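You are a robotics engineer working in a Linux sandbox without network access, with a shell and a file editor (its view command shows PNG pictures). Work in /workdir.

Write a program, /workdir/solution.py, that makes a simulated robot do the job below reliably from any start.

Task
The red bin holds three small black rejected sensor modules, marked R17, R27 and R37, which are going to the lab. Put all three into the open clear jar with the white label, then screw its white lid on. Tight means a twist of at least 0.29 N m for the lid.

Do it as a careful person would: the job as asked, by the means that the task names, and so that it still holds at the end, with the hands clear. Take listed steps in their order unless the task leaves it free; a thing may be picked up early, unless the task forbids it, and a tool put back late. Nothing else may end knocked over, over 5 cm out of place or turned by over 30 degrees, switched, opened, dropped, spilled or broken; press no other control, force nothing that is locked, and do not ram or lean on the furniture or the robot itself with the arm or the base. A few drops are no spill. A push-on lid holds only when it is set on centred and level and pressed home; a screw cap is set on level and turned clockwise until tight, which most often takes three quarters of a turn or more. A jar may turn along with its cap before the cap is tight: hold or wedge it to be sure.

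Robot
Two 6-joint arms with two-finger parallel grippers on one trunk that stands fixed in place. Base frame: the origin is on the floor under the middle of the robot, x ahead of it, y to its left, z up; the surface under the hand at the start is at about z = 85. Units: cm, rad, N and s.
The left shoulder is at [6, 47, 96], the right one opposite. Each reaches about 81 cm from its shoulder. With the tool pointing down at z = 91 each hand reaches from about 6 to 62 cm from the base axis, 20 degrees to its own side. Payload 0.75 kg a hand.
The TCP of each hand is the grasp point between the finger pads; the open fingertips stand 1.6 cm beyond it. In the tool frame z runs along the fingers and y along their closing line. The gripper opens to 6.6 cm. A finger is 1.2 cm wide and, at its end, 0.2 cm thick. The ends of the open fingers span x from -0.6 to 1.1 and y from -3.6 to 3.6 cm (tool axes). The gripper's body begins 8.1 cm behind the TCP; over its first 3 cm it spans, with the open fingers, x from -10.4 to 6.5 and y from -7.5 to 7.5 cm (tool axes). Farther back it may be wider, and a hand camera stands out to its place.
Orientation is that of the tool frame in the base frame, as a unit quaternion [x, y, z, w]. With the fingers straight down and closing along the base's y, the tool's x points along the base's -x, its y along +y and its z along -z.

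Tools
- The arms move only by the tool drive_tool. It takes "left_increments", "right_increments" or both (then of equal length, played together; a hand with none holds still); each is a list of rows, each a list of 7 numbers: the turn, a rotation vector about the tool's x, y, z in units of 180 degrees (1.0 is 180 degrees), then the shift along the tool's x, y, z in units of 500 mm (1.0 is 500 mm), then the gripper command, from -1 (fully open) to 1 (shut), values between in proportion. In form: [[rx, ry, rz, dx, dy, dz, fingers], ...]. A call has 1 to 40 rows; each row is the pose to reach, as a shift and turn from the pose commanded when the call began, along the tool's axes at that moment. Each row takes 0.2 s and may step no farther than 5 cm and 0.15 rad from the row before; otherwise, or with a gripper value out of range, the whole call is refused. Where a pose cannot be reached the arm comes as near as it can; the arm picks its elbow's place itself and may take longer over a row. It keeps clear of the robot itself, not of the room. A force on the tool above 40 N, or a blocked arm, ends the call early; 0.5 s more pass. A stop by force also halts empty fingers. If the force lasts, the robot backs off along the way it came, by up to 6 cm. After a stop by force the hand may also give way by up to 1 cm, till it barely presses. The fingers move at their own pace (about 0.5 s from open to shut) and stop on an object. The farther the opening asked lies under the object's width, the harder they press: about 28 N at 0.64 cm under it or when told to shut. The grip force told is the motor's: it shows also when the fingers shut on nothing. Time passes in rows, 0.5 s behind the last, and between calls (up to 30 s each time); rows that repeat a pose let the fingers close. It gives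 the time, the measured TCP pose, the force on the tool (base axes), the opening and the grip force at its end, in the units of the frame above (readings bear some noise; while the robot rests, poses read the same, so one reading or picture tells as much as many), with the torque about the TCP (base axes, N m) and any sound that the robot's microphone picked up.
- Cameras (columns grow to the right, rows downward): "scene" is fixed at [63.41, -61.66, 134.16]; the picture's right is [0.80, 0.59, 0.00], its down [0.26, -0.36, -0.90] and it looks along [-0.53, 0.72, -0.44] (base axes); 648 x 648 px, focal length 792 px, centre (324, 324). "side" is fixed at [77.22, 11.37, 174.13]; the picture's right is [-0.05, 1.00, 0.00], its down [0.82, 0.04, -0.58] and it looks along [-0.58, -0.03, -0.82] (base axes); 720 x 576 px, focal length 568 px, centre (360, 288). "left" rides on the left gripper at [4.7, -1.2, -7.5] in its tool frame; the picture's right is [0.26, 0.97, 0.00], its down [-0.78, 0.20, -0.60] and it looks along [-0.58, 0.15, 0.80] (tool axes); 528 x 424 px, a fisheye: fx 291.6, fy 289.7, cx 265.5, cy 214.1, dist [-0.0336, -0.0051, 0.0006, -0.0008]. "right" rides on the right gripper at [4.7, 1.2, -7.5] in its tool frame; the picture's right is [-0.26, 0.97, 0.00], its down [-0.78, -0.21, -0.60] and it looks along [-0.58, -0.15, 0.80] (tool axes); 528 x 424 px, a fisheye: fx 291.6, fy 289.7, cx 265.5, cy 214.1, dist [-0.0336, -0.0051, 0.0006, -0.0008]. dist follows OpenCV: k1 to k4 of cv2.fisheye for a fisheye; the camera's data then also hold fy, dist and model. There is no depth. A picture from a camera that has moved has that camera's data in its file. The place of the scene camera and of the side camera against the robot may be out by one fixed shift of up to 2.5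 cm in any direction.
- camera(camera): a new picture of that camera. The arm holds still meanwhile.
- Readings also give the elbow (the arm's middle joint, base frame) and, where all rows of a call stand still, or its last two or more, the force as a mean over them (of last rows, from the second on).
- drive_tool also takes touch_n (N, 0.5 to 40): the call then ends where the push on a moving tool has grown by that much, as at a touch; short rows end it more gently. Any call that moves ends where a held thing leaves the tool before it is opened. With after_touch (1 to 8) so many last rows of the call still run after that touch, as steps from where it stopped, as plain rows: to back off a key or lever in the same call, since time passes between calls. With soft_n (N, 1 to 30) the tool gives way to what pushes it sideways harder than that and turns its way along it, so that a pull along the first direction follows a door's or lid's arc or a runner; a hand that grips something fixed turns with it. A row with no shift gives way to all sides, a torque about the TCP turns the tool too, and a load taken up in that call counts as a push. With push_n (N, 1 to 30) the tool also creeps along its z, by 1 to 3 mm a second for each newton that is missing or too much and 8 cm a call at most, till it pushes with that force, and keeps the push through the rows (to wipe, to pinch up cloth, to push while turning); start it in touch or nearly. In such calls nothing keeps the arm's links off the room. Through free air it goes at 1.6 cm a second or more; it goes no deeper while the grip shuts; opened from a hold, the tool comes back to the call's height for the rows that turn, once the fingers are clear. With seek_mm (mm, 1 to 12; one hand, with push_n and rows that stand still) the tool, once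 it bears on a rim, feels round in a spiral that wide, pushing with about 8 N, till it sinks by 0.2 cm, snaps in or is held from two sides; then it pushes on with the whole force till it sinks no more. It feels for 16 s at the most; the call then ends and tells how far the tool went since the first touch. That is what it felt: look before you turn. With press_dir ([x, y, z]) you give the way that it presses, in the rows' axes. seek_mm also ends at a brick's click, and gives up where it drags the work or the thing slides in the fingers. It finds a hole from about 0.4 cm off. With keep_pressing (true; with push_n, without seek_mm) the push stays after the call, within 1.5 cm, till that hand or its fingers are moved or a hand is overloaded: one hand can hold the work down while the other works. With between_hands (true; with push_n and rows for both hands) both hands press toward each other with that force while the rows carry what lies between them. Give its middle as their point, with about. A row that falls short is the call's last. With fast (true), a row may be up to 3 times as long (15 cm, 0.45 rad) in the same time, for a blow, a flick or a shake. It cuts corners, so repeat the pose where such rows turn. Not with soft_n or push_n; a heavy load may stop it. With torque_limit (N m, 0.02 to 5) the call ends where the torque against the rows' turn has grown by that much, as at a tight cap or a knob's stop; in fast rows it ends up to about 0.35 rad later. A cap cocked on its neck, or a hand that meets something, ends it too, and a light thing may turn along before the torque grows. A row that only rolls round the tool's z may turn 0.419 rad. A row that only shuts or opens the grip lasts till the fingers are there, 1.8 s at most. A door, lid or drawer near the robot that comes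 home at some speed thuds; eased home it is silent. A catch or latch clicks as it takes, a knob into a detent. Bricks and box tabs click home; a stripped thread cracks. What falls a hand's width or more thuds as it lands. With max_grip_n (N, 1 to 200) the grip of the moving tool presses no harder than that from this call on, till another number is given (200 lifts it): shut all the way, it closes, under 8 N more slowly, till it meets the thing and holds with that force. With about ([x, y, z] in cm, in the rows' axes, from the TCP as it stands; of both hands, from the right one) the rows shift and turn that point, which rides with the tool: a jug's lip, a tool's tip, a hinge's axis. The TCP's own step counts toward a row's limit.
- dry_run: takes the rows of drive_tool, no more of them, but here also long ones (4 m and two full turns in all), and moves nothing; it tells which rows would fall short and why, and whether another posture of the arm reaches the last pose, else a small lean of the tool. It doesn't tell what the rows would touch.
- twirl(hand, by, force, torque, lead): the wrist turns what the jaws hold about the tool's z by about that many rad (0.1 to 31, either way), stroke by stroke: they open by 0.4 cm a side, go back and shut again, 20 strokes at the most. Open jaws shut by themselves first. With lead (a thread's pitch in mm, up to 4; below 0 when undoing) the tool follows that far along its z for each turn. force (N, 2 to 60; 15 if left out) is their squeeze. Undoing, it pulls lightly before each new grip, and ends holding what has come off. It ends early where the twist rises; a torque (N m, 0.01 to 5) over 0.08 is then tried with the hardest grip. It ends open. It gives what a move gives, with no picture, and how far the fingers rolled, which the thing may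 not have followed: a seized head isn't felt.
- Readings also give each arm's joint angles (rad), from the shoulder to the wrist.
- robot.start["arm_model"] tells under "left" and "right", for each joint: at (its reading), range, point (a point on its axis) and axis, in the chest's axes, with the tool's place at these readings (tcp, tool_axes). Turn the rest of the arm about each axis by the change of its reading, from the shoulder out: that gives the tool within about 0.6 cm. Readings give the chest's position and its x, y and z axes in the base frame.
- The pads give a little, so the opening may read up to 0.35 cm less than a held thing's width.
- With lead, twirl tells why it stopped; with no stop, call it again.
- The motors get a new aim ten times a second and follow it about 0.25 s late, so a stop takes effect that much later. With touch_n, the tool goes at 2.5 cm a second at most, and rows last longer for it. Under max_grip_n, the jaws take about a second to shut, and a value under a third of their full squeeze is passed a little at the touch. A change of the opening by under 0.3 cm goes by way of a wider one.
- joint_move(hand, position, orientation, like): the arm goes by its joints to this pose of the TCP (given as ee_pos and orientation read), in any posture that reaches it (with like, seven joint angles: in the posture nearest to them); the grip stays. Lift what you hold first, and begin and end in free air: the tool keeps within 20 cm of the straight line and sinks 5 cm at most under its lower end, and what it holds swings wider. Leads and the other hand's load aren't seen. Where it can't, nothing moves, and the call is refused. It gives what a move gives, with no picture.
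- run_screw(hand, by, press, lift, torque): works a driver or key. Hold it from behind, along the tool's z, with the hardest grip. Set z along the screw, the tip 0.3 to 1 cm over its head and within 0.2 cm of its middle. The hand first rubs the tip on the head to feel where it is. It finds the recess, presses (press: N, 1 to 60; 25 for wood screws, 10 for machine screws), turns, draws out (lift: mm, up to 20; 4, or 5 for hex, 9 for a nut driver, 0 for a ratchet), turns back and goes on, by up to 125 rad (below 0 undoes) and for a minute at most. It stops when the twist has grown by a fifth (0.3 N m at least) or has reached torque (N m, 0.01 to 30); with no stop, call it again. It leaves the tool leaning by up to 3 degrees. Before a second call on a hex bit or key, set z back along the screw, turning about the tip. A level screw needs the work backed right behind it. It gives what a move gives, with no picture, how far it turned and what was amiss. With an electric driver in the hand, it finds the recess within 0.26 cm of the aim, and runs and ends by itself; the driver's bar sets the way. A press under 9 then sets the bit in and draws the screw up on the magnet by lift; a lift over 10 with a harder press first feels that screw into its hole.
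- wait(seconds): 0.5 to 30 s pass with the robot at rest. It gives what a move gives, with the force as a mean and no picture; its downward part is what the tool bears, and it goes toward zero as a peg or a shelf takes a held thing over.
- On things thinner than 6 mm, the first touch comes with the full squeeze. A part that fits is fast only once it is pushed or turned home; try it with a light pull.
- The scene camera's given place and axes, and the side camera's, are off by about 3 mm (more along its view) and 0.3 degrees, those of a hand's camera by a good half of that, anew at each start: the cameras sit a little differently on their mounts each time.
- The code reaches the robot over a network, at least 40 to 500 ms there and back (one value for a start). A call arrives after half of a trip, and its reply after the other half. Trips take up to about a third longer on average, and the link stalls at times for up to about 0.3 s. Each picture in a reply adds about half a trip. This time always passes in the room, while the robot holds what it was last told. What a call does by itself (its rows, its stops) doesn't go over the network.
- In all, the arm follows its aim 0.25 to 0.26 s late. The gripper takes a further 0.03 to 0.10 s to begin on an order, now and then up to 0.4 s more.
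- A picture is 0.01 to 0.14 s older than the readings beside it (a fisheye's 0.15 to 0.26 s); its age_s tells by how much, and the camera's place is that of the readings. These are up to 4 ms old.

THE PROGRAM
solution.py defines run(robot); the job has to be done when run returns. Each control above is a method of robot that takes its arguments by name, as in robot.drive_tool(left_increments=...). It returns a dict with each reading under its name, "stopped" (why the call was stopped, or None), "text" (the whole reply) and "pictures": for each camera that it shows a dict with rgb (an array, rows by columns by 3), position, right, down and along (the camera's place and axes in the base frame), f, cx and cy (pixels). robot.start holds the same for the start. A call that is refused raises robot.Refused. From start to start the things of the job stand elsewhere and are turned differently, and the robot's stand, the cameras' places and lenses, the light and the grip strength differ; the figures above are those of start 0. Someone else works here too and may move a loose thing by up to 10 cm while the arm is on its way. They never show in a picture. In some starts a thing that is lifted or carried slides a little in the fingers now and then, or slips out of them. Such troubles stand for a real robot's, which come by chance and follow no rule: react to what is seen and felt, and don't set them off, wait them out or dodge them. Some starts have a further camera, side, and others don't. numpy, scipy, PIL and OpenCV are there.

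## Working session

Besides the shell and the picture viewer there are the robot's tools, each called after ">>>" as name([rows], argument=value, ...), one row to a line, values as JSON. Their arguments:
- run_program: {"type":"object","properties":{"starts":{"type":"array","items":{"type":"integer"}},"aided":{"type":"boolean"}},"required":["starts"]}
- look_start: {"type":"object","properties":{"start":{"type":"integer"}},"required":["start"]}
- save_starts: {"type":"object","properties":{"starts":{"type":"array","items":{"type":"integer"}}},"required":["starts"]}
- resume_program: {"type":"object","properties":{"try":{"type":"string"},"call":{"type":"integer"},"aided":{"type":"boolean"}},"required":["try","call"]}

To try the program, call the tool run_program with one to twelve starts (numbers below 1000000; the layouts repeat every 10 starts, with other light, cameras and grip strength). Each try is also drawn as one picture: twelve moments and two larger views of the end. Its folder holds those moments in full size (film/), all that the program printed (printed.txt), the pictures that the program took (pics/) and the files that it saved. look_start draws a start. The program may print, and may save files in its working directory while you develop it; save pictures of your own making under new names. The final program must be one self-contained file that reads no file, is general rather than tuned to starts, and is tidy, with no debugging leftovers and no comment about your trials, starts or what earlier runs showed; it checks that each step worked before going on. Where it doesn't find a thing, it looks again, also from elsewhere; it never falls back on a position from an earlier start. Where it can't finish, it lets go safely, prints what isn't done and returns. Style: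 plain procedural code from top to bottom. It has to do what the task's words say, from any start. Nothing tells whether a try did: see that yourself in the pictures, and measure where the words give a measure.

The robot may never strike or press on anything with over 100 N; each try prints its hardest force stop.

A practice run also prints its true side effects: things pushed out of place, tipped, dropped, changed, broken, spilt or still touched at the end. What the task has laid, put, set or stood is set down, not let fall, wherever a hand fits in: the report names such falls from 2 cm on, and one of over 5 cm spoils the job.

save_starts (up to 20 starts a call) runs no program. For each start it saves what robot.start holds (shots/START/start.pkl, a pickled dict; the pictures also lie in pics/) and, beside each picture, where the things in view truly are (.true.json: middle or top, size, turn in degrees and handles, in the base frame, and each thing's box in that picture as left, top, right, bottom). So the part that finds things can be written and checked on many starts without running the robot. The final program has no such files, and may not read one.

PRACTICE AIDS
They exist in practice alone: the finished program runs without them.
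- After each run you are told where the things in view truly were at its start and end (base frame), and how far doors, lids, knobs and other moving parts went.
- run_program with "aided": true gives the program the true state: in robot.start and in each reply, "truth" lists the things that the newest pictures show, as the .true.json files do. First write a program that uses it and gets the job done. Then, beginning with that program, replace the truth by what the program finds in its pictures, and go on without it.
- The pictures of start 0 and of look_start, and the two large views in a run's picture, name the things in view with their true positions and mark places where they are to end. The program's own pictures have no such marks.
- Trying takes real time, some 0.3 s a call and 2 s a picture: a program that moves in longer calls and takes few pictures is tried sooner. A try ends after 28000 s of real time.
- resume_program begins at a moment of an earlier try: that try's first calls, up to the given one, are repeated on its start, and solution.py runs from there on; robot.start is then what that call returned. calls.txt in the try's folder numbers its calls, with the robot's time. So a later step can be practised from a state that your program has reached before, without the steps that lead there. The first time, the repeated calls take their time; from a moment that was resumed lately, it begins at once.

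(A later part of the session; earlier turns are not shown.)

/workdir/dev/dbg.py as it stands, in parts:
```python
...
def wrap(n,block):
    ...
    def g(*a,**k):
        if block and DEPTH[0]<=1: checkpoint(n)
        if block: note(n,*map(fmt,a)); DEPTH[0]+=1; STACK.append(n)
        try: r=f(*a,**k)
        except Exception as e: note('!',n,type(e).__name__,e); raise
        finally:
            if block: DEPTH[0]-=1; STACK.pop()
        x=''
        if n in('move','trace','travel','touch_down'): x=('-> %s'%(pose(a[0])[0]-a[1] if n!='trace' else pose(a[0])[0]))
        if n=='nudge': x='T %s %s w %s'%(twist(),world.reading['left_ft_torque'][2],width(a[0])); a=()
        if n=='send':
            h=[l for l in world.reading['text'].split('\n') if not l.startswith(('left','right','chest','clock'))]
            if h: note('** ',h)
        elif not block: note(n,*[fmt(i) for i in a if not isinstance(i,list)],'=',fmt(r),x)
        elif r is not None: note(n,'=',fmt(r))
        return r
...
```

View /workdir/runs/036_start64/film.png

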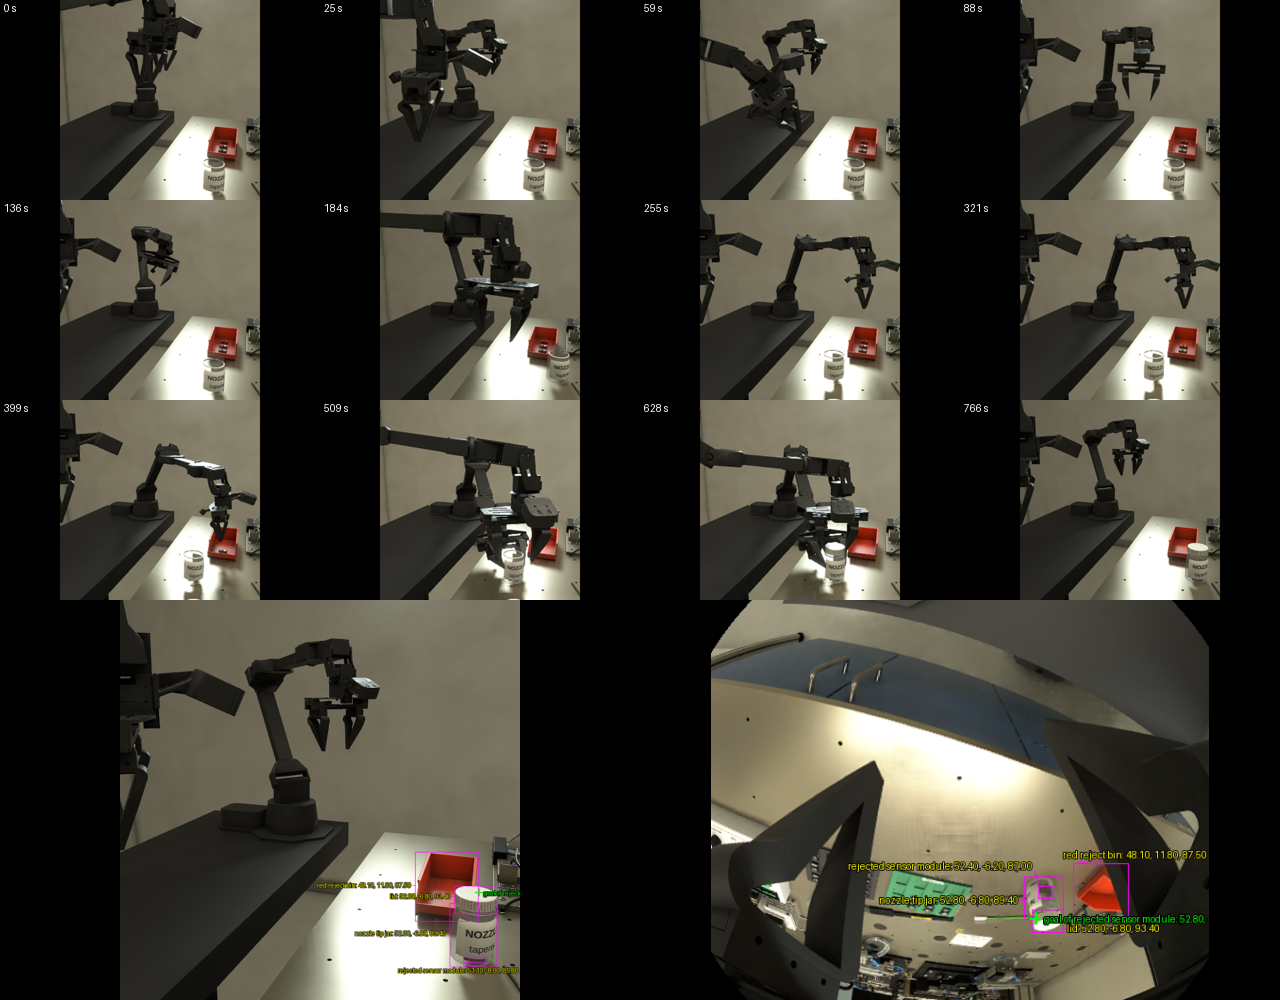

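View /workdir/runs/036_start71/film.png

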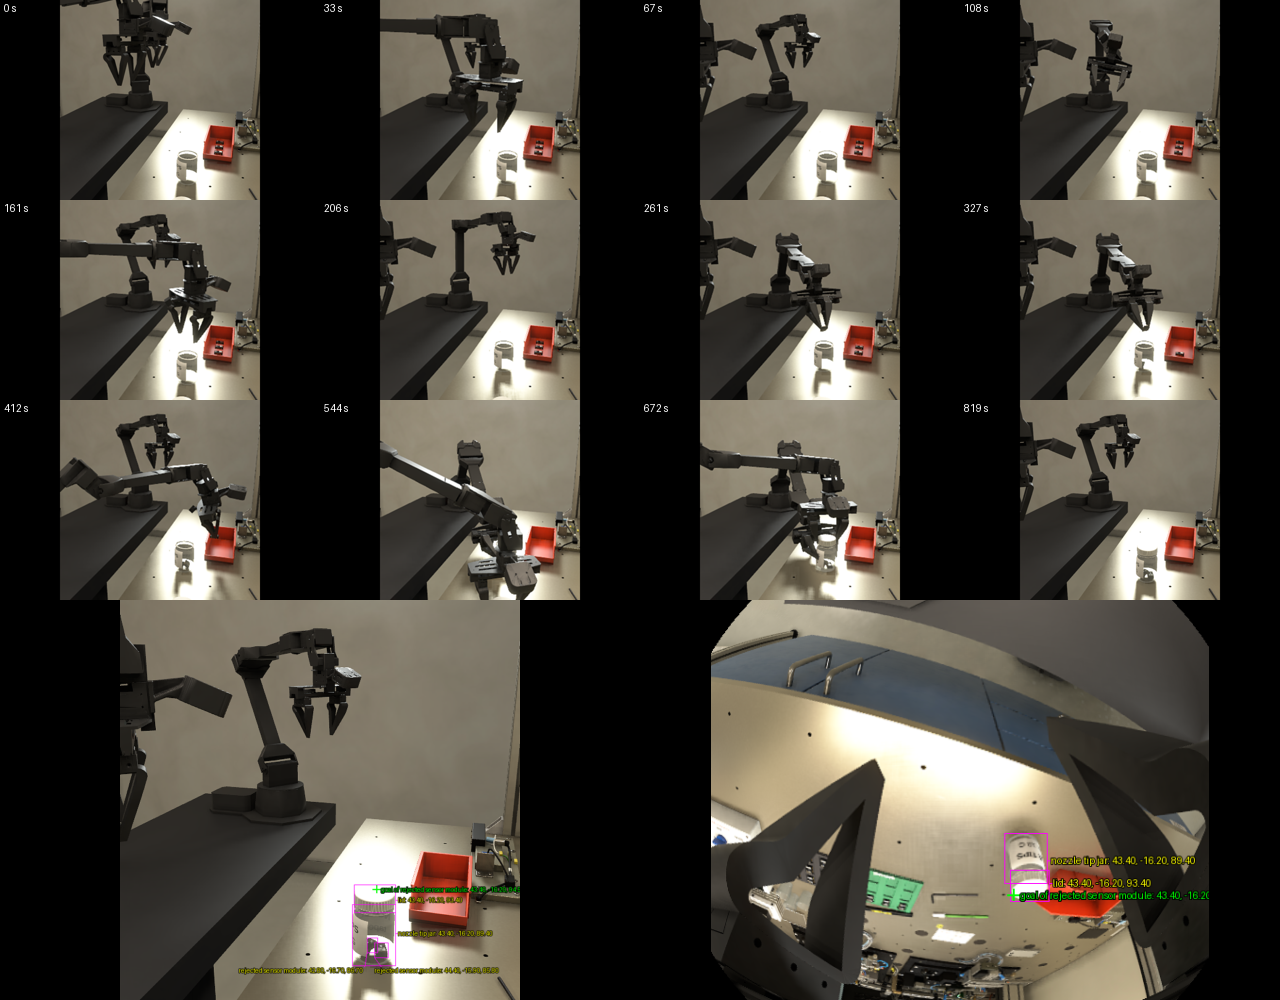

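```bash
cd /workdir && grep -E "nudge|regrip_lid|TRUTH (jar|lid)" runs/035_start55/trace.txt | tail -24 | cut -c1-140; python - <<'E'
import cv2,numpy as np,glob
ims=[]
for s in (58,59,60,61,62,63,64,65,66,67,71,74):
    im=cv2.imread(f'runs/036_start{s}/film.png')[600:1000,120:520].copy(); cv2.putText(im,str(s),(8,28),0,.9,(0,255,255),2); ims.append(im)
cv2.imwrite('dev/ends036.png',np.vstack([np.hstack(ims[i:i+4]) for i in (0,4,8)]))
E
```

```text
 565.4    nudge = [ 0.   -0.    0.    0.   -0.    0.12] T 0.09 -0.05 w 5.13
 565.4    regrip_lid
 573.6     TRUTH lid [36.1, -14.4, 93.7] 96.0 1
 581.9    nudge = [ 0.    0.    0.    0.   -0.01  0.11] T 0.11 -0.04 w 5.11
 583.6    nudge = [0.   0.   0.   0.   0.   0.12] T 0.05 -0.11 w 5.11
 585.2    nudge = [0.   0.   0.   0.   0.   0.12] T 0.12 -0.05 w 5.11
 586.8    nudge = [0.   0.   0.   0.   0.   0.12] T 0.1 -0.08 w 5.11
 588.5    nudge = [ 0.    0.    0.   -0.   -0.    0.13] T 0.07 -0.04 w 5.11
 590.1    nudge = [0.   0.   0.   0.   0.   0.12] T 0.07 -0.05 w 5.11
 591.7    nudge = [0.   0.   0.   0.   0.   0.12] T 0.11 -0.05 w 5.11
 593.4    nudge = [ 0.    0.    0.   -0.    0.    0.13] T 0.07 -0.07 w 5.11
 595.0    nudge = [0.   0.   0.   0.   0.   0.12] T 0.1 -0.08 w 5.11
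 596.6    nudge = [ 0.    0.    0.    0.   -0.    0.12] T 0.1 -0.06 w 5.11
 596.6    regrip_lid
 604.6     TRUTH lid [36.1, -14.4, 93.7] 27.0 0
 612.8    nudge = [0.  0.  0.  0.  0.  0.1] T 0.25 -0.17 w 5.07
 614.4    nudge = [0.   0.   0.   0.   0.   0.11] T 0.36 -0.26 w 5.07
 616.0    nudge = [ 0.    0.    0.    0.   -0.    0.12] T 0.49 -0.34 w 5.07
 617.7    nudge = [ 0.    0.    0.    0.01 -0.    0.12] T 0.39 -0.27 w 5.07
 619.3    nudge = [ 0.01  0.    0.   -0.   -0.    0.11] T 0.6 -0.53 w 5.1
 652.5    TRUTH jar [35.9, -14.0, 89.4] 19.0 0
 652.5    TRUTH lid [35.9, -14.0, 93.4] -5.0 0
 685.6    TRUTH jar [44.8, -14.4, 89.4] 19.0 0
 685.6    TRUTH lid [44.8, -14.4, 93.4] -5.0 0
```

View /workdir/dev/ends036.png

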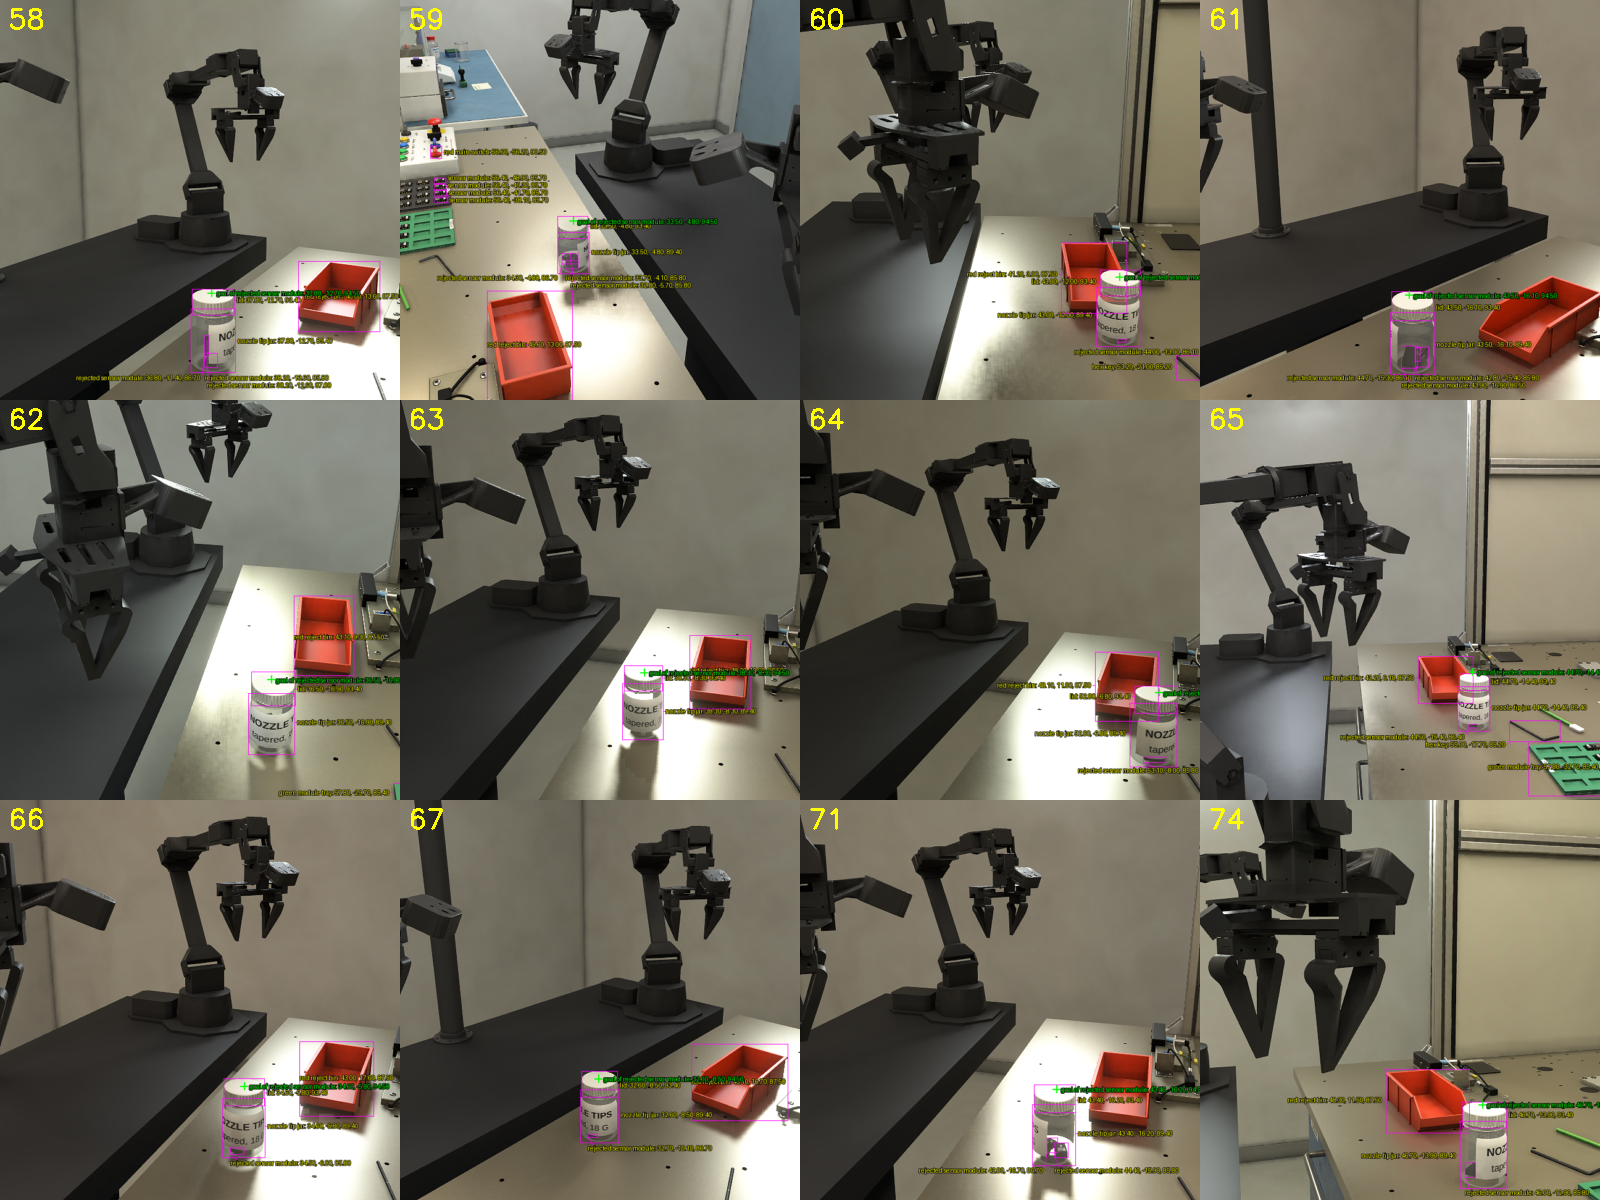

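```bash
cd /workdir && sed -i "s/startswith(('left','right','chest','clock'))/startswith(('left','right','chest','clock','stops so far'))/" dev/dbg.py && dev/mk
```

```text
(no output)
```

>>> run_program(starts=[71,65], aided=true)

```text
start 71: the program ran to its end; ended at 885 s after 366 calls; force stops 0; side effects: none; picture: runs/037_start71/film.png
truly, at the start (base frame, cm): rejected sensor module middle [50.5, 7.6, 85.7], turned -90.0 degrees; nozzle tip jar middle [43.8, -17.2, 89.4], turned -114.0 degrees; rejected sensor module middle [50.6, 3.6, 85.7], turned -90.0 degrees; rejected sensor module middle [50.7, -0.4, 85.7], turned -90.0 degrees; lid middle [45.0, -29.0, 85.7], turned -90.0 degrees; red reject bin middle [50.6, 3.0, 87.5], turned -90.0 degrees; hex key middle [62.6, -21.0, 85.2], turned -70.0 degrees
truly, at the end (base frame, cm): rejected sensor module middle [43.4, -15.7, 86.1], turned -123.0 degrees; nozzle tip jar middle [43.3, -16.3, 89.4], turned -126.0 degrees; rejected sensor module middle [44.9, -17.0, 86.7], turned -111.0 degrees; rejected sensor module middle [42.1, -15.5, 86.1], turned -123.0 degrees; lid middle [43.3, -16.3, 93.4], turned -11.0 degrees
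truly, parts that move: top drawer slides from 0 (shut) to 380 (open) mm: 0 at the start, 0 to 0 on the way, 0 at the end; left station flow knob turns from 0 (shut) to 270 (open) degrees: 0 at the start, 0 to 0 on the way, 0 at the end
Done: the 3 modules are in the jar, and its lid was tightened to 0.53 N m.

start 65: the program ran to its end; ended at 796 s after 331 calls; force stops 0; side effects: none; picture: runs/037_start65/film.png
truly, at the start (base frame, cm): rejected sensor module middle [42.9, 10.9, 85.7], turned -90.0 degrees; nozzle tip jar middle [45.7, -14.4, 89.4], turned 28.0 degrees; rejected sensor module middle [43.0, 6.9, 85.7], turned -90.0 degrees; rejected sensor module middle [43.1, 2.9, 85.7], turned -90.0 degrees; red reject bin middle [43.0, 6.3, 87.5], turned -90.0 degrees; lid middle [40.0, -24.0, 85.7], turned -90.0 degrees; hex key middle [55.0, -17.7, 85.2], turned -70.0 degrees
truly, at the end (base frame, cm): rejected sensor module middle [44.4, -14.3, 85.8], turned 119.0 degrees; nozzle tip jar middle [44.9, -14.5, 89.4], turned 15.0 degrees; rejected sensor module middle [43.6, -13.2, 86.7], turned -134.0 degrees; rejected sensor module middle [45.4, -15.3, 86.5], turned -147.0 degrees; lid middle [44.9, -14.5, 93.4], turned -4.0 degrees; red reject bin middle [43.2, 6.2, 87.5], turned -90.0 degrees; green module tray middle [57.8, -32.7, 85.4], turned -90.0 degrees; hex key middle [55.0, -17.7, 85.2], turned -70.0 degrees
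truly, parts that move: red main switch turns from 0 (shut) to 90 (open) degrees: 90 at the start, 90 to 90 on the way, 90 at the end; top drawer slides from 0 (shut) to 380 (open) mm: 0 at the start, 0 to 0 on the way, 0 at the end; middle drawer slides from 0 (shut) to 380 (open) mm: 0 at the start, 0 to 0 on the way, 0 at the end
Done: the 3 modules are in the jar, and its lid was tightened to 0.47 N m.
```

```bash
cd /workdir && dev/mk final; md5sum solution.py; dev/ev 037; for n in $(grep -n 'stopped in' runs/037_start71/trace.txt | cut -d: -f1); do echo ---; sed -n "$((n-9)),$((n+7))p" runs/037_start71/trace.txt | cut -c1-210; done; echo; grep -E "nudge|regrip_lid|TRUTH (jar|lid)" runs/037_start65/trace.txt | tail -22 | cut -c1-140
```

```text
2fa860531faadf5dc6db7b940e201106  solution.py
== 037_start65
 203.8 jar [35.6, -14.4, 89.4] 27.0 0; 745.7 jar [35.4, -14.1, 89.4] 15.0 0; 782.7 jar [44.9, -14.5, 89.4] 15.0 0;
== 037_start71
 190.9 jar [41.7, -11.1, 89.4] -115.0 0; 234.1 pick_module = False; 281.6 bin [50.8, 2.5, 87.5] -90.0 0; 372.8 bin [50.9, 2.8, 87.5] -90.0 0; 460.1 pick_module = False; 471.9 bin [49.7, 3.1, 87.5] -88.0 0; 628.2 jar [41.6, -11.3, 89.7] -114.0 1; 834.7 jar [41.3, -10.7, 89.4] -126.0 0; 872.7 jar [43.3, -16.3, 89.4] -126.0 0;

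 655.3     TRUTH lid [35.8, -14.5, 93.6] 98.0 0
 665.6    nudge = [-0.    0.   -0.    0.    0.    0.11] T 0.13 -0.05 w 5.09
 667.5    nudge = [ 0.    0.    0.   -0.    0.    0.12] T 0.14 -0.06 w 5.09
 669.4    nudge = [ 0.    0.   -0.    0.    0.    0.12] T 0.13 -0.09 w 5.09
 671.3    nudge = [0.   0.   0.   0.   0.   0.12] T 0.1 -0.05 w 5.09
 673.1    nudge = [0.   0.   0.   0.   0.   0.13] T 0.13 -0.07 w 5.09
 675.0    nudge = [0.   0.   0.   0.   0.   0.12] T 0.15 -0.08 w 5.09
 676.9    nudge = [0.   0.   0.   0.   0.   0.12] T 0.11 -0.07 w 5.09
 678.8    nudge = [0.   0.   0.   0.   0.   0.12] T 0.13 -0.05 w 5.09
 680.7    nudge = [0.   0.   0.   0.   0.   0.12] T 0.11 -0.06 w 5.09
 682.6    nudge = [0.   0.   0.   0.   0.   0.13] T 0.13 -0.05 w 5.09
 682.6    regrip_lid
 689.8     TRUTH lid [35.8, -14.4, 93.6] 29.0 1
 702.3    nudge = [-0.    0.    0.    0.    0.    0.09] T 0.22 -0.12 w 5.13
 704.2    nudge = [0.   0.   0.   0.   0.   0.12] T 0.34 -0.18 w 5.13
 706.1    nudge = [0.01 0.   0.   0.   0.   0.12] T 0.36 -0.25 w 5.13
 708.0    nudge = [ 0.    0.    0.   -0.    0.    0.11] T 0.47 -0.39 w 5.13
 709.9    nudge = [ 0.    0.    0.    0.   -0.    0.12] T 0.54 -0.4 w 5.13
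 745.7    TRUTH jar [35.4, -14.1, 89.4] 15.0 0
 745.7    TRUTH lid [35.4, -14.1, 93.4] -4.0 0
 782.7    TRUTH jar [44.9, -14.5, 89.4] 15.0 0
 782.7    TRUTH lid [44.9, -14.5, 93.4] -4.0 0
```

>>> run_program(starts=[68,69,70,72,73,75,76,77,81,84,90,91])

```text
start 68: the program ran to its end; ended at 692 s after 297 calls; force stops 0; side effects: none; picture: runs/038_start68/film.png
truly, at the start (base frame, cm): rejected sensor module middle [47.9, 18.2, 85.7], turned -90.0 degrees; nozzle tip jar middle [37.7, -12.8, 89.4], turned 136.0 degrees; rejected sensor module middle [48.0, 14.2, 85.7], turned -90.0 degrees; rejected sensor module middle [48.1, 10.2, 85.7], turned -90.0 degrees; red reject bin middle [48.0, 13.6, 87.5], turned -90.0 degrees; lid middle [45.0, -24.0, 85.7], turned -90.0 degrees
truly, at the end (base frame, cm): rejected sensor module middle [38.0, -14.0, 85.8], turned 106.0 degrees; nozzle tip jar middle [37.6, -12.7, 89.4], turned 137.0 degrees; rejected sensor module middle [39.0, -12.1, 86.7], turned 178.0 degrees; rejected sensor module middle [36.7, -12.6, 85.8], turned -71.0 degrees; lid middle [37.6, -12.7, 93.4], turned 6.0 degrees; red reject bin middle [48.1, 13.6, 87.5], turned -90.0 degrees; sensor module middle [58.8, -37.5, 85.7], turned -90.0 degrees; sensor module middle [58.8, -41.1, 85.7], turned -90.0 degrees
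truly, parts that move: top drawer slides from 0 (shut) to 380 (open) mm: 0 at the start, 0 to 0 on the way, 0 at the end; middle drawer slides from 0 (shut) to 380 (open) mm: 0 at the start, 0 to 0 on the way, 0 at the end
Done: the 3 modules are in the jar, and its lid was tightened to 0.48 N m.

start 69: the program ran to its end; ended at 709 s after 321 calls; force stops 0; side effects: none; picture: runs/038_start69/film.png
truly, at the start (base frame, cm): rejected sensor module middle [45.5, 17.6, 85.7], turned -90.0 degrees; nozzle tip jar middle [34.4, -3.6, 89.4], turned -59.0 degrees; rejected sensor module middle [45.6, 13.6, 85.7], turned -90.0 degrees; rejected sensor module middle [45.7, 9.6, 85.7], turned -90.0 degrees; lid middle [40.0, -19.0, 85.7], turned -90.0 degrees; red reject bin middle [45.6, 13.0, 87.5], turned -90.0 degrees; hex key middle [57.6, -11.0, 85.2], turned -70.0 degrees
truly, at the end (base frame, cm): rejected sensor module middle [33.4, -4.7, 85.8], turned -174.0 degrees; nozzle tip jar middle [33.3, -4.3, 89.4], turned -67.0 degrees; rejected sensor module middle [32.7, -4.1, 86.8], turned -177.0 degrees; rejected sensor module middle [32.4, -5.0, 87.6], turned -157.0 degrees; lid middle [33.3, -4.3, 93.4], turned -10.0 degrees; red reject bin middle [45.6, 13.0, 87.5], turned -90.0 degrees; sensor module middle [56.4, -38.1, 85.7], turned -90.0 degrees; sensor module middle [56.4, -41.7, 85.7], turned -90.0 degrees; sensor module middle [56.4, -48.9, 85.7], turned -90.0 degrees
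truly, parts that move: red main switch turns from 0 (shut) to 90 (open) degrees: 90 at the start, 90 to 90 on the way, 90 at the end; top drawer slides from 0 (shut) to 380 (open) mm: 0 at the start, 0 to 0 on the way, 0 at the end; middle drawer slides from 0 (shut) to 380 (open) mm: 0 at the start, 0 to 0 on the way, 0 at the end
Done: the 3 modules are in the jar, and its lid was tightened to 0.53 N m.

start 70: the program ran to its end; ended at 800 s after 351 calls; force stops 0; side effects: none; picture: runs/038_start70/film.png
truly, at the start (base frame, cm): rejected sensor module middle [41.1, 7.6, 85.7], turned -90.0 degrees; nozzle tip jar middle [43.5, -12.0, 89.4], turned -2.0 degrees; rejected sensor module middle [41.2, 3.6, 85.7], turned -90.0 degrees; rejected sensor module middle [41.3, -0.4, 85.7], turned -90.0 degrees; lid middle [35.0, -29.0, 85.7], turned -90.0 degrees; hex key middle [53.2, -21.0, 85.2], turned -70.0 degrees; red reject bin middle [41.2, 3.0, 87.5], turned -90.0 degrees; foam swab middle [59.5, -17.3, 85.4], turned -75.0 degrees; green module tray middle [56.0, -36.0, 85.4], turned -90.0 degrees
truly, at the end (base frame, cm): rejected sensor module middle [42.0, -10.9, 86.7], turned -18.0 degrees; nozzle tip jar middle [42.4, -12.4, 89.4], turned -2.0 degrees; rejected sensor module middle [42.9, -13.1, 85.8], turned 88.0 degrees; rejected sensor module middle [41.8, -13.4, 86.7], turned 62.0 degrees; lid middle [42.4, -12.4, 93.4], turned 0.0 degrees; hex key middle [53.2, -21.0, 85.2], turned -70.0 degrees; green module tray middle [56.0, -36.0, 85.4], turned -90.0 degrees; red reject bin middle [41.2, 3.0, 87.5], turned -90.0 degrees; sensor module middle [56.0, -48.1, 85.7], turned -90.0 degrees
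truly, parts that move: red main switch turns from 0 (shut) to 90 (open) degrees: 90 at the start, 90 to 90 on the way, 90 at the end; top drawer slides from 0 (shut) to 380 (open) mm: 0 at the start, 0 to 0 on the way, 0 at the end; middle drawer slides from 0 (shut) to 380 (open) mm: 0 at the start, 0 to 0 on the way, 0 at the end
Done: the 3 modules are in the jar, and its lid was tightened to 0.45 N m.

start 72: the program ran to its end; ended at 734 s after 333 calls; force stops 0; side effects: none; picture: runs/038_start72/film.png
truly, at the start (base frame, cm): rejected sensor module middle [42.9, 13.9, 85.7], turned -90.0 degrees; nozzle tip jar middle [36.8, -18.1, 89.4], turned 32.0 degrees; rejected sensor module middle [43.0, 9.9, 85.7], turned -90.0 degrees; rejected sensor module middle [43.1, 5.9, 85.7], turned -90.0 degrees; lid middle [40.0, -29.0, 85.7], turned -90.0 degrees; hex key middle [55.0, -14.7, 85.2], turned -70.0 degrees; green module tray middle [57.8, -29.7, 85.4], turned -90.0 degrees; sensor module middle [53.8, -41.8, 85.7], turned -90.0 degrees
truly, at the end (base frame, cm): rejected sensor module middle [43.9, -18.8, 85.8], turned -174.0 degrees; nozzle tip jar middle [44.3, -18.5, 89.4], turned 27.0 degrees; rejected sensor module middle [44.0, -17.8, 86.7], turned -160.0 degrees; rejected sensor module middle [44.7, -20.2, 87.6], turned -164.0 degrees; lid middle [44.3, -18.5, 93.4], turned -1.0 degrees; red reject bin middle [43.0, 9.3, 87.5], turned -90.0 degrees; sensor module middle [53.8, -41.8, 85.7], turned -90.0 degrees; sensor module middle [53.8, -45.4, 85.7], turned -90.0 degrees; sensor module middle [57.8, -41.8, 85.7], turned -90.0 degrees; green module tray middle [57.8, -29.7, 85.4], turned -90.0 degrees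; sensor module middle [57.8, -45.4, 85.7], turned -90.0 degrees; hex key middle [55.0, -14.7, 85.2], turned -70.0 degrees
truly, parts that move: top drawer slides from 0 (shut) to 380 (open) mm: 0 at the start, 0 to 0 on the way, 0 at the end
Done: the 3 modules are in the jar, and its lid was tightened to 0.47 N m.

start 73: the program ran to its end; ended at 712 s after 349 calls; force stops 0; side effects: none; picture: runs/038_start73/film.png
truly, at the start (base frame, cm): rejected sensor module middle [47.9, 15.3, 85.7], turned -90.0 degrees; nozzle tip jar middle [40.2, -7.2, 89.4], turned 39.0 degrees; rejected sensor module middle [48.0, 11.3, 85.7], turned -90.0 degrees; rejected sensor module middle [48.1, 7.3, 85.7], turned -90.0 degrees; red reject bin middle [48.0, 10.7, 87.5], turned -90.0 degrees; lid middle [45.0, -24.0, 85.7], turned -90.0 degrees; hex key middle [60.0, -13.3, 85.2], turned -70.0 degrees
truly, at the end (base frame, cm): rejected sensor module middle [42.4, -12.7, 86.1], turned -177.0 degrees; nozzle tip jar middle [43.8, -13.1, 89.4], turned 42.0 degrees; rejected sensor module middle [44.5, -13.5, 85.8], turned -95.0 degrees; rejected sensor module middle [44.8, -12.0, 86.7], turned -95.0 degrees; lid middle [43.8, -13.1, 93.4], turned 10.0 degrees; red reject bin middle [48.4, 10.5, 87.5], turned -90.0 degrees; sensor module middle [58.8, -40.4, 85.7], turned -90.0 degrees
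truly, parts that move: top drawer slides from 0 (shut) to 380 (open) mm: 0 at the start, 0 to 0 on the way, 0 at the end
Done: the 3 modules are in the jar, and its lid was tightened to 0.51 N m.

start 75: the program ran to its end; ended at 705 s after 343 calls; force stops 0; side effects: none; picture: runs/038_start75/film.png
truly, at the start (base frame, cm): rejected sensor module middle [42.9, 10.9, 85.7], turned -90.0 degrees; nozzle tip jar middle [45.7, -14.4, 89.4], turned 28.0 degrees; rejected sensor module middle [43.0, 6.9, 85.7], turned -90.0 degrees; rejected sensor module middle [43.1, 2.9, 85.7], turned -90.0 degrees; lid middle [40.0, -24.0, 85.7], turned -90.0 degrees; red reject bin middle [43.0, 6.3, 87.5], turned -90.0 degrees; hex key middle [55.0, -17.7, 85.2], turned -70.0 degrees; green module tray middle [57.8, -32.7, 85.4], turned -90.0 degrees; foam swab middle [61.3, -14.0, 85.4], turned -75.0 degrees; sensor module middle [61.8, -27.3, 85.7], turned -90.0 degrees; sensor module middle [61.8, -30.9, 85.7], turned -90.0 degrees; sensor module middle [61.8, -34.5, 85.7], turned -90.0 degrees
truly, at the end (base frame, cm): rejected sensor module middle [41.2, -7.9, 85.8], turned -159.0 degrees; nozzle tip jar middle [41.0, -7.4, 89.4], turned 21.0 degrees; rejected sensor module middle [41.0, -7.2, 86.7], turned -157.0 degrees; rejected sensor module middle [41.5, -7.5, 87.6], turned -165.0 degrees; lid middle [41.0, -7.4, 93.4], turned 2.0 degrees; red reject bin middle [43.1, 6.2, 87.5], turned -90.0 degrees; green module tray middle [57.8, -32.7, 85.4], turned -90.0 degrees; hex key middle [55.0, -17.7, 85.2], turned -70.0 degrees
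truly, parts that move: red main switch turns from 0 (shut) to 90 (open) degrees: 90 at the start, 90 to 90 on the way, 90 at the end; top drawer slides from 0 (shut) to 380 (open) mm: 0 at the start, 0 to 0 on the way, 0 at the end; middle drawer slides from 0 (shut) to 380 (open) mm: 0 at the start, 0 to 0 on the way, 0 at the end
Done: the 3 modules are in the jar, and its lid was tightened to 0.45 N m.

start 76: the program ran to its end; ended at 573 s after 285 calls; force stops 0; side effects: none; picture: runs/038_start76/film.png
truly, at the start (base frame, cm): rejected sensor module middle [42.9, 22.3, 85.7], turned -90.0 degrees; nozzle tip jar middle [34.6, -5.5, 89.4], turned 17.0 degrees; rejected sensor module middle [43.0, 18.3, 85.7], turned -90.0 degrees; rejected sensor module middle [43.1, 14.3, 85.7], turned -90.0 degrees; lid middle [40.0, -19.0, 85.7], turned -90.0 degrees; red reject bin middle [43.0, 17.7, 87.5], turned -90.0 degrees; hex key middle [55.0, -6.3, 85.2], turned -70.0 degrees; green module tray middle [57.8, -21.3, 85.4], turned -90.0 degrees; foam swab middle [61.3, -2.6, 85.4], turned -75.0 degrees; sensor module middle [61.8, -15.9, 85.7], turned -90.0 degrees; sensor module middle [61.8, -19.5, 85.7], turned -90.0 degrees; sensor module middle [53.8, -33.4, 85.7], turned -90.0 degrees
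truly, at the end (base frame, cm): rejected sensor module middle [33.2, -5.5, 85.8], turned 164.0 degrees; nozzle tip jar middle [34.5, -5.8, 89.4], turned 14.0 degrees; rejected sensor module middle [35.3, -6.5, 86.2], turned 46.0 degrees; rejected sensor module middle [35.6, -5.3, 86.5], turned -164.0 degrees; red reject bin middle [43.1, 17.6, 87.5], turned -90.0 degrees; lid middle [34.5, -5.8, 93.4], turned 10.0 degrees; sensor module middle [53.8, -37.0, 85.7], turned -90.0 degrees; sensor module middle [53.8, -33.4, 85.7], turned -90.0 degrees; sensor module middle [53.8, -40.6, 85.7], turned -90.0 degrees; sensor module middle [53.8, -44.2, 85.7], turned -90.0 degrees; sensor module middle [57.8, -37.0, 85.7], turned -90.0 degrees; sensor module middle [57.8, -33.4, 85.7], turned -90.0 degrees; sensor module middle [57.8, -40.6, 85.7], turned -90.0 degrees; black module tray middle [57.8, -38.8, 85.4], turned -90.0 degrees; sensor module middle [57.8, -44.2, 85.7], turned -90.0 degrees; red main switch middle [56.6, -56.2, 90.5], turned to 90.0 degrees (shut 0.0, open 90.0)
truly, parts that move: top drawer slides from 0 (shut) to 380 (open) mm: 0 at the start, 0 to 0 on the way, 0 at the end; red main switch turns from 0 (shut) to 90 (open) degrees: 90 at the start, 90 to 90 on the way, 90 at the end
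Done: the 3 modules are in the jar, and its lid was tightened to 0.50 N m.

start 77: the program ran to its end; ended at 578 s after 277 calls; force stops 0; side effects: none; picture: runs/038_start77/film.png
truly, at the start (base frame, cm): rejected sensor module middle [42.9, 21.4, 85.7], turned -90.0 degrees; nozzle tip jar middle [32.9, -9.1, 89.4], turned 1.0 degrees; rejected sensor module middle [43.0, 17.4, 85.7], turned -90.0 degrees; rejected sensor module middle [43.1, 13.4, 85.7], turned -90.0 degrees; lid middle [40.0, -19.0, 85.7], turned -90.0 degrees; red reject bin middle [43.0, 16.8, 87.5], turned -90.0 degrees; hex key middle [55.0, -7.2, 85.2], turned -70.0 degrees; green module tray middle [57.8, -22.2, 85.4], turned -90.0 degrees; foam swab middle [61.3, -3.5, 85.4], turned -75.0 degrees; sensor module middle [61.8, -16.8, 85.7], turned -90.0 degrees; sensor module middle [61.8, -20.4, 85.7], turned -90.0 degrees; sensor module middle [53.8, -34.3, 85.7], turned -90.0 degrees
truly, at the end (base frame, cm): rejected sensor module middle [31.6, -8.7, 85.8], turned 162.0 degrees; nozzle tip jar middle [32.8, -9.2, 89.4], turned -2.0 degrees; rejected sensor module middle [33.9, -8.7, 86.3], turned -155.0 degrees; rejected sensor module middle [32.6, -10.7, 86.7], turned -117.0 degrees; lid middle [32.8, -9.2, 93.4], turned -3.0 degrees; red reject bin middle [43.0, 16.8, 87.5], turned -90.0 degrees; sensor module middle [53.8, -34.3, 85.7], turned -90.0 degrees; sensor module middle [53.8, -37.9, 85.7], turned -90.0 degrees; sensor module middle [57.8, -34.3, 85.7], turned -90.0 degrees; sensor module middle [57.8, -37.9, 85.7], turned -90.0 degrees; black module tray middle [57.8, -39.7, 85.4], turned -90.0 degrees; green module tray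 middle [57.8, -22.2, 85.4], turned -90.0 degrees
truly, parts that move: top drawer slides from 0 (shut) to 380 (open) mm: 0 at the start, 0 to 0 on the way, 0 at the end
Done: the 3 modules are in the jar, and its lid was tightened to 0.48 N m.

start 81: the program ran to its end; ended at 753 s after 319 calls; force stops 1, the hardest at 40 N; side effects: none; picture: runs/038_start81/film.png
truly, at the start (base frame, cm): rejected sensor module middle [50.5, 7.6, 85.7], turned -90.0 degrees; nozzle tip jar middle [43.8, -17.2, 89.4], turned -114.0 degrees; rejected sensor module middle [50.6, 3.6, 85.7], turned -90.0 degrees; rejected sensor module middle [50.7, -0.4, 85.7], turned -90.0 degrees; lid middle [45.0, -29.0, 85.7], turned -90.0 degrees; red reject bin middle [50.6, 3.0, 87.5], turned -90.0 degrees; hex key middle [62.6, -21.0, 85.2], turned -70.0 degrees
truly, at the end (base frame, cm): rejected sensor module middle [39.1, -10.1, 86.1], turned 55.0 degrees; nozzle tip jar middle [40.6, -9.9, 89.4], turned -111.0 degrees; rejected sensor module middle [41.0, -9.5, 86.1], turned 75.0 degrees; rejected sensor module middle [40.3, -9.0, 87.3], turned -83.0 degrees; lid middle [40.6, -9.9, 93.4], turned 10.0 degrees
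truly, parts that move: top drawer slides from 0 (shut) to 380 (open) mm: 0 at the start, 0 to 0 on the way, 0 at the end; middle drawer slides from 0 (shut) to 380 (open) mm: 0 at the start, 0 to 0 on the way, 0 at the end
Done: the 3 modules are in the jar, and its lid was tightened to 0.48 N m.

start 84: the program ran to its end; ended at 674 s after 328 calls; force stops 0; side effects: none; picture: runs/038_start84/film.png
truly, at the start (base frame, cm): rejected sensor module middle [47.9, 16.5, 85.7], turned -90.0 degrees; nozzle tip jar middle [47.5, -14.4, 89.4], turned 76.0 degrees; rejected sensor module middle [48.0, 12.5, 85.7], turned -90.0 degrees; rejected sensor module middle [48.1, 8.5, 85.7], turned -90.0 degrees; lid middle [45.0, -24.0, 85.7], turned -90.0 degrees; red reject bin middle [48.0, 11.9, 87.5], turned -90.0 degrees; hex key middle [60.0, -12.1, 85.2], turned -70.0 degrees; green module tray middle [62.8, -27.1, 85.4], turned -90.0 degrees
truly, at the end (base frame, cm): rejected sensor module middle [46.6, -13.2, 85.8], turned -61.0 degrees; nozzle tip jar middle [46.8, -13.9, 89.4], turned 78.0 degrees; rejected sensor module middle [47.6, -14.9, 85.8], turned 131.0 degrees; rejected sensor module middle [46.0, -13.4, 86.7], turned -130.0 degrees; lid middle [46.8, -13.9, 93.4], turned 10.0 degrees; red reject bin middle [48.1, 11.7, 87.5], turned -90.0 degrees; sensor module middle [58.8, -39.2, 85.7], turned -90.0 degrees; sensor module middle [58.8, -42.8, 85.7], turned -90.0 degrees; sensor module middle [58.8, -46.4, 85.7], turned -90.0 degrees
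truly, parts that move: top drawer slides from 0 (shut) to 380 (open) mm: 0 at the start, 0 to 0 on the way, 0 at the end
Done: the 3 modules are in the jar, and its lid was tightened to 0.55 N m.

start 90: the program ran to its end; ended at 715 s after 332 calls; force stops 0; side effects: none; picture: runs/038_start90/film.png
truly, at the start (base frame, cm): rejected sensor module middle [41.1, 7.6, 85.7], turned -90.0 degrees; nozzle tip jar middle [43.5, -12.0, 89.4], turned -2.0 degrees; rejected sensor module middle [41.2, 3.6, 85.7], turned -90.0 degrees; rejected sensor module middle [41.3, -0.4, 85.7], turned -90.0 degrees; red reject bin middle [41.2, 3.0, 87.5], turned -90.0 degrees; lid middle [35.0, -29.0, 85.7], turned -90.0 degrees; hex key middle [53.2, -21.0, 85.2], turned -70.0 degrees; foam swab middle [59.5, -17.3, 85.4], turned -75.0 degrees; green module tray middle [56.0, -36.0, 85.4], turned -90.0 degrees; sensor module middle [60.0, -30.6, 85.7], turned -90.0 degrees; sensor module middle [60.0, -34.2, 85.7], turned -90.0 degrees; sensor module middle [60.0, -37.8, 85.7], turned -90.0 degrees
truly, at the end (base frame, cm): rejected sensor module middle [40.6, -11.5, 85.8], turned 178.0 degrees; nozzle tip jar middle [41.9, -11.6, 89.4], turned -4.0 degrees; rejected sensor module middle [42.8, -10.4, 86.1], turned 156.0 degrees; rejected sensor module middle [42.6, -12.1, 86.1], turned -24.0 degrees; lid middle [41.9, -11.6, 93.4], turned -8.0 degrees; sensor module middle [52.0, -48.1, 85.7], turned -90.0 degrees; hex key middle [53.2, -21.0, 85.2], turned -70.0 degrees; green module tray middle [56.0, -36.0, 85.4], turned -90.0 degrees; red reject bin middle [41.2, 2.9, 87.5], turned -90.0 degrees; sensor module middle [56.0,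 -48.1, 85.7], turned -90.0 degrees
truly, parts that move: red main switch turns from 0 (shut) to 90 (open) degrees: 90 at the start, 90 to 90 on the way, 90 at the end; top drawer slides from 0 (shut) to 380 (open) mm: 0 at the start, 0 to 0 on the way, 0 at the end
Done: the 3 modules are in the jar, and its lid was tightened to 0.50 N m.

start 91: the program ran to its end; ended at 706 s after 339 calls; force stops 1, the hardest at 40 N; side effects: none; picture: runs/038_start91/film.png
truly, at the start (base frame, cm): rejected sensor module middle [50.5, 7.6, 85.7], turned -90.0 degrees; nozzle tip jar middle [43.8, -17.2, 89.4], turned -114.0 degrees; rejected sensor module middle [50.6, 3.6, 85.7], turned -90.0 degrees; rejected sensor module middle [50.7, -0.4, 85.7], turned -90.0 degrees; lid middle [45.0, -29.0, 85.7], turned -90.0 degrees; red reject bin middle [50.6, 3.0, 87.5], turned -90.0 degrees; hex key middle [62.6, -21.0, 85.2], turned -70.0 degrees
truly, at the end (base frame, cm): rejected sensor module middle [42.9, -15.4, 85.8], turned -170.0 degrees; nozzle tip jar middle [43.6, -16.0, 89.4], turned -126.0 degrees; rejected sensor module middle [43.6, -17.2, 86.4], turned -95.0 degrees; rejected sensor module middle [44.3, -15.4, 86.5], turned -80.0 degrees; lid middle [43.6, -16.0, 93.4], turned -4.0 degrees
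truly, parts that move: top drawer slides from 0 (shut) to 380 (open) mm: 0 at the start, 0 to 0 on the way, 0 at the end; middle drawer slides from 0 (shut) to 380 (open) mm: 0 at the start, 0 to 0 on the way, 0 at the end
Done: the 3 modules are in the jar, and its lid was tightened to 0.52 N m.
```

```bash
cd /workdir && md5sum solution.py runs/038_start91/solution.py && python - <<'E'
import cv2,numpy as np,glob
rows=[]
for s in (72,73,75,81):
    fs=sorted(glob.glob(f'runs/038_start{s}/film/*.png')); r=[]
    for f in [fs[i] for i in (0,3,4,5,6,7,11)]:
        im=cv2.resize(cv2.imread(f),(280,280),interpolation=cv2.INTER_AREA); cv2.putText(im,f"{s} {f.split('_')[-1][:-4]}",(6,20),0,.6,(0,255,255),2); r.append(im)
    rows.append(np.hstack(r))
cv2.imwrite('dev/moved038.png',np.vstack(rows))
ims=[]
for s in (68,69,70,72,73,75,76,77,81,84,90,91):
    im=cv2.imread(f'runs/038_start{s}/film.png')[600:1000,120:520].copy(); cv2.putText(im,str(s),(8,28),0,.9,(0,255,255),2); ims.append(im)
cv2.imwrite('dev/ends038.png',np.vstack([np.hstack(ims[i:i+4]) for i in (0,4,8)]))
E
```

```text
2fa860531faadf5dc6db7b940e201106  solution.py
2fa860531faadf5dc6db7b940e201106  runs/038_start91/solution.py
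```

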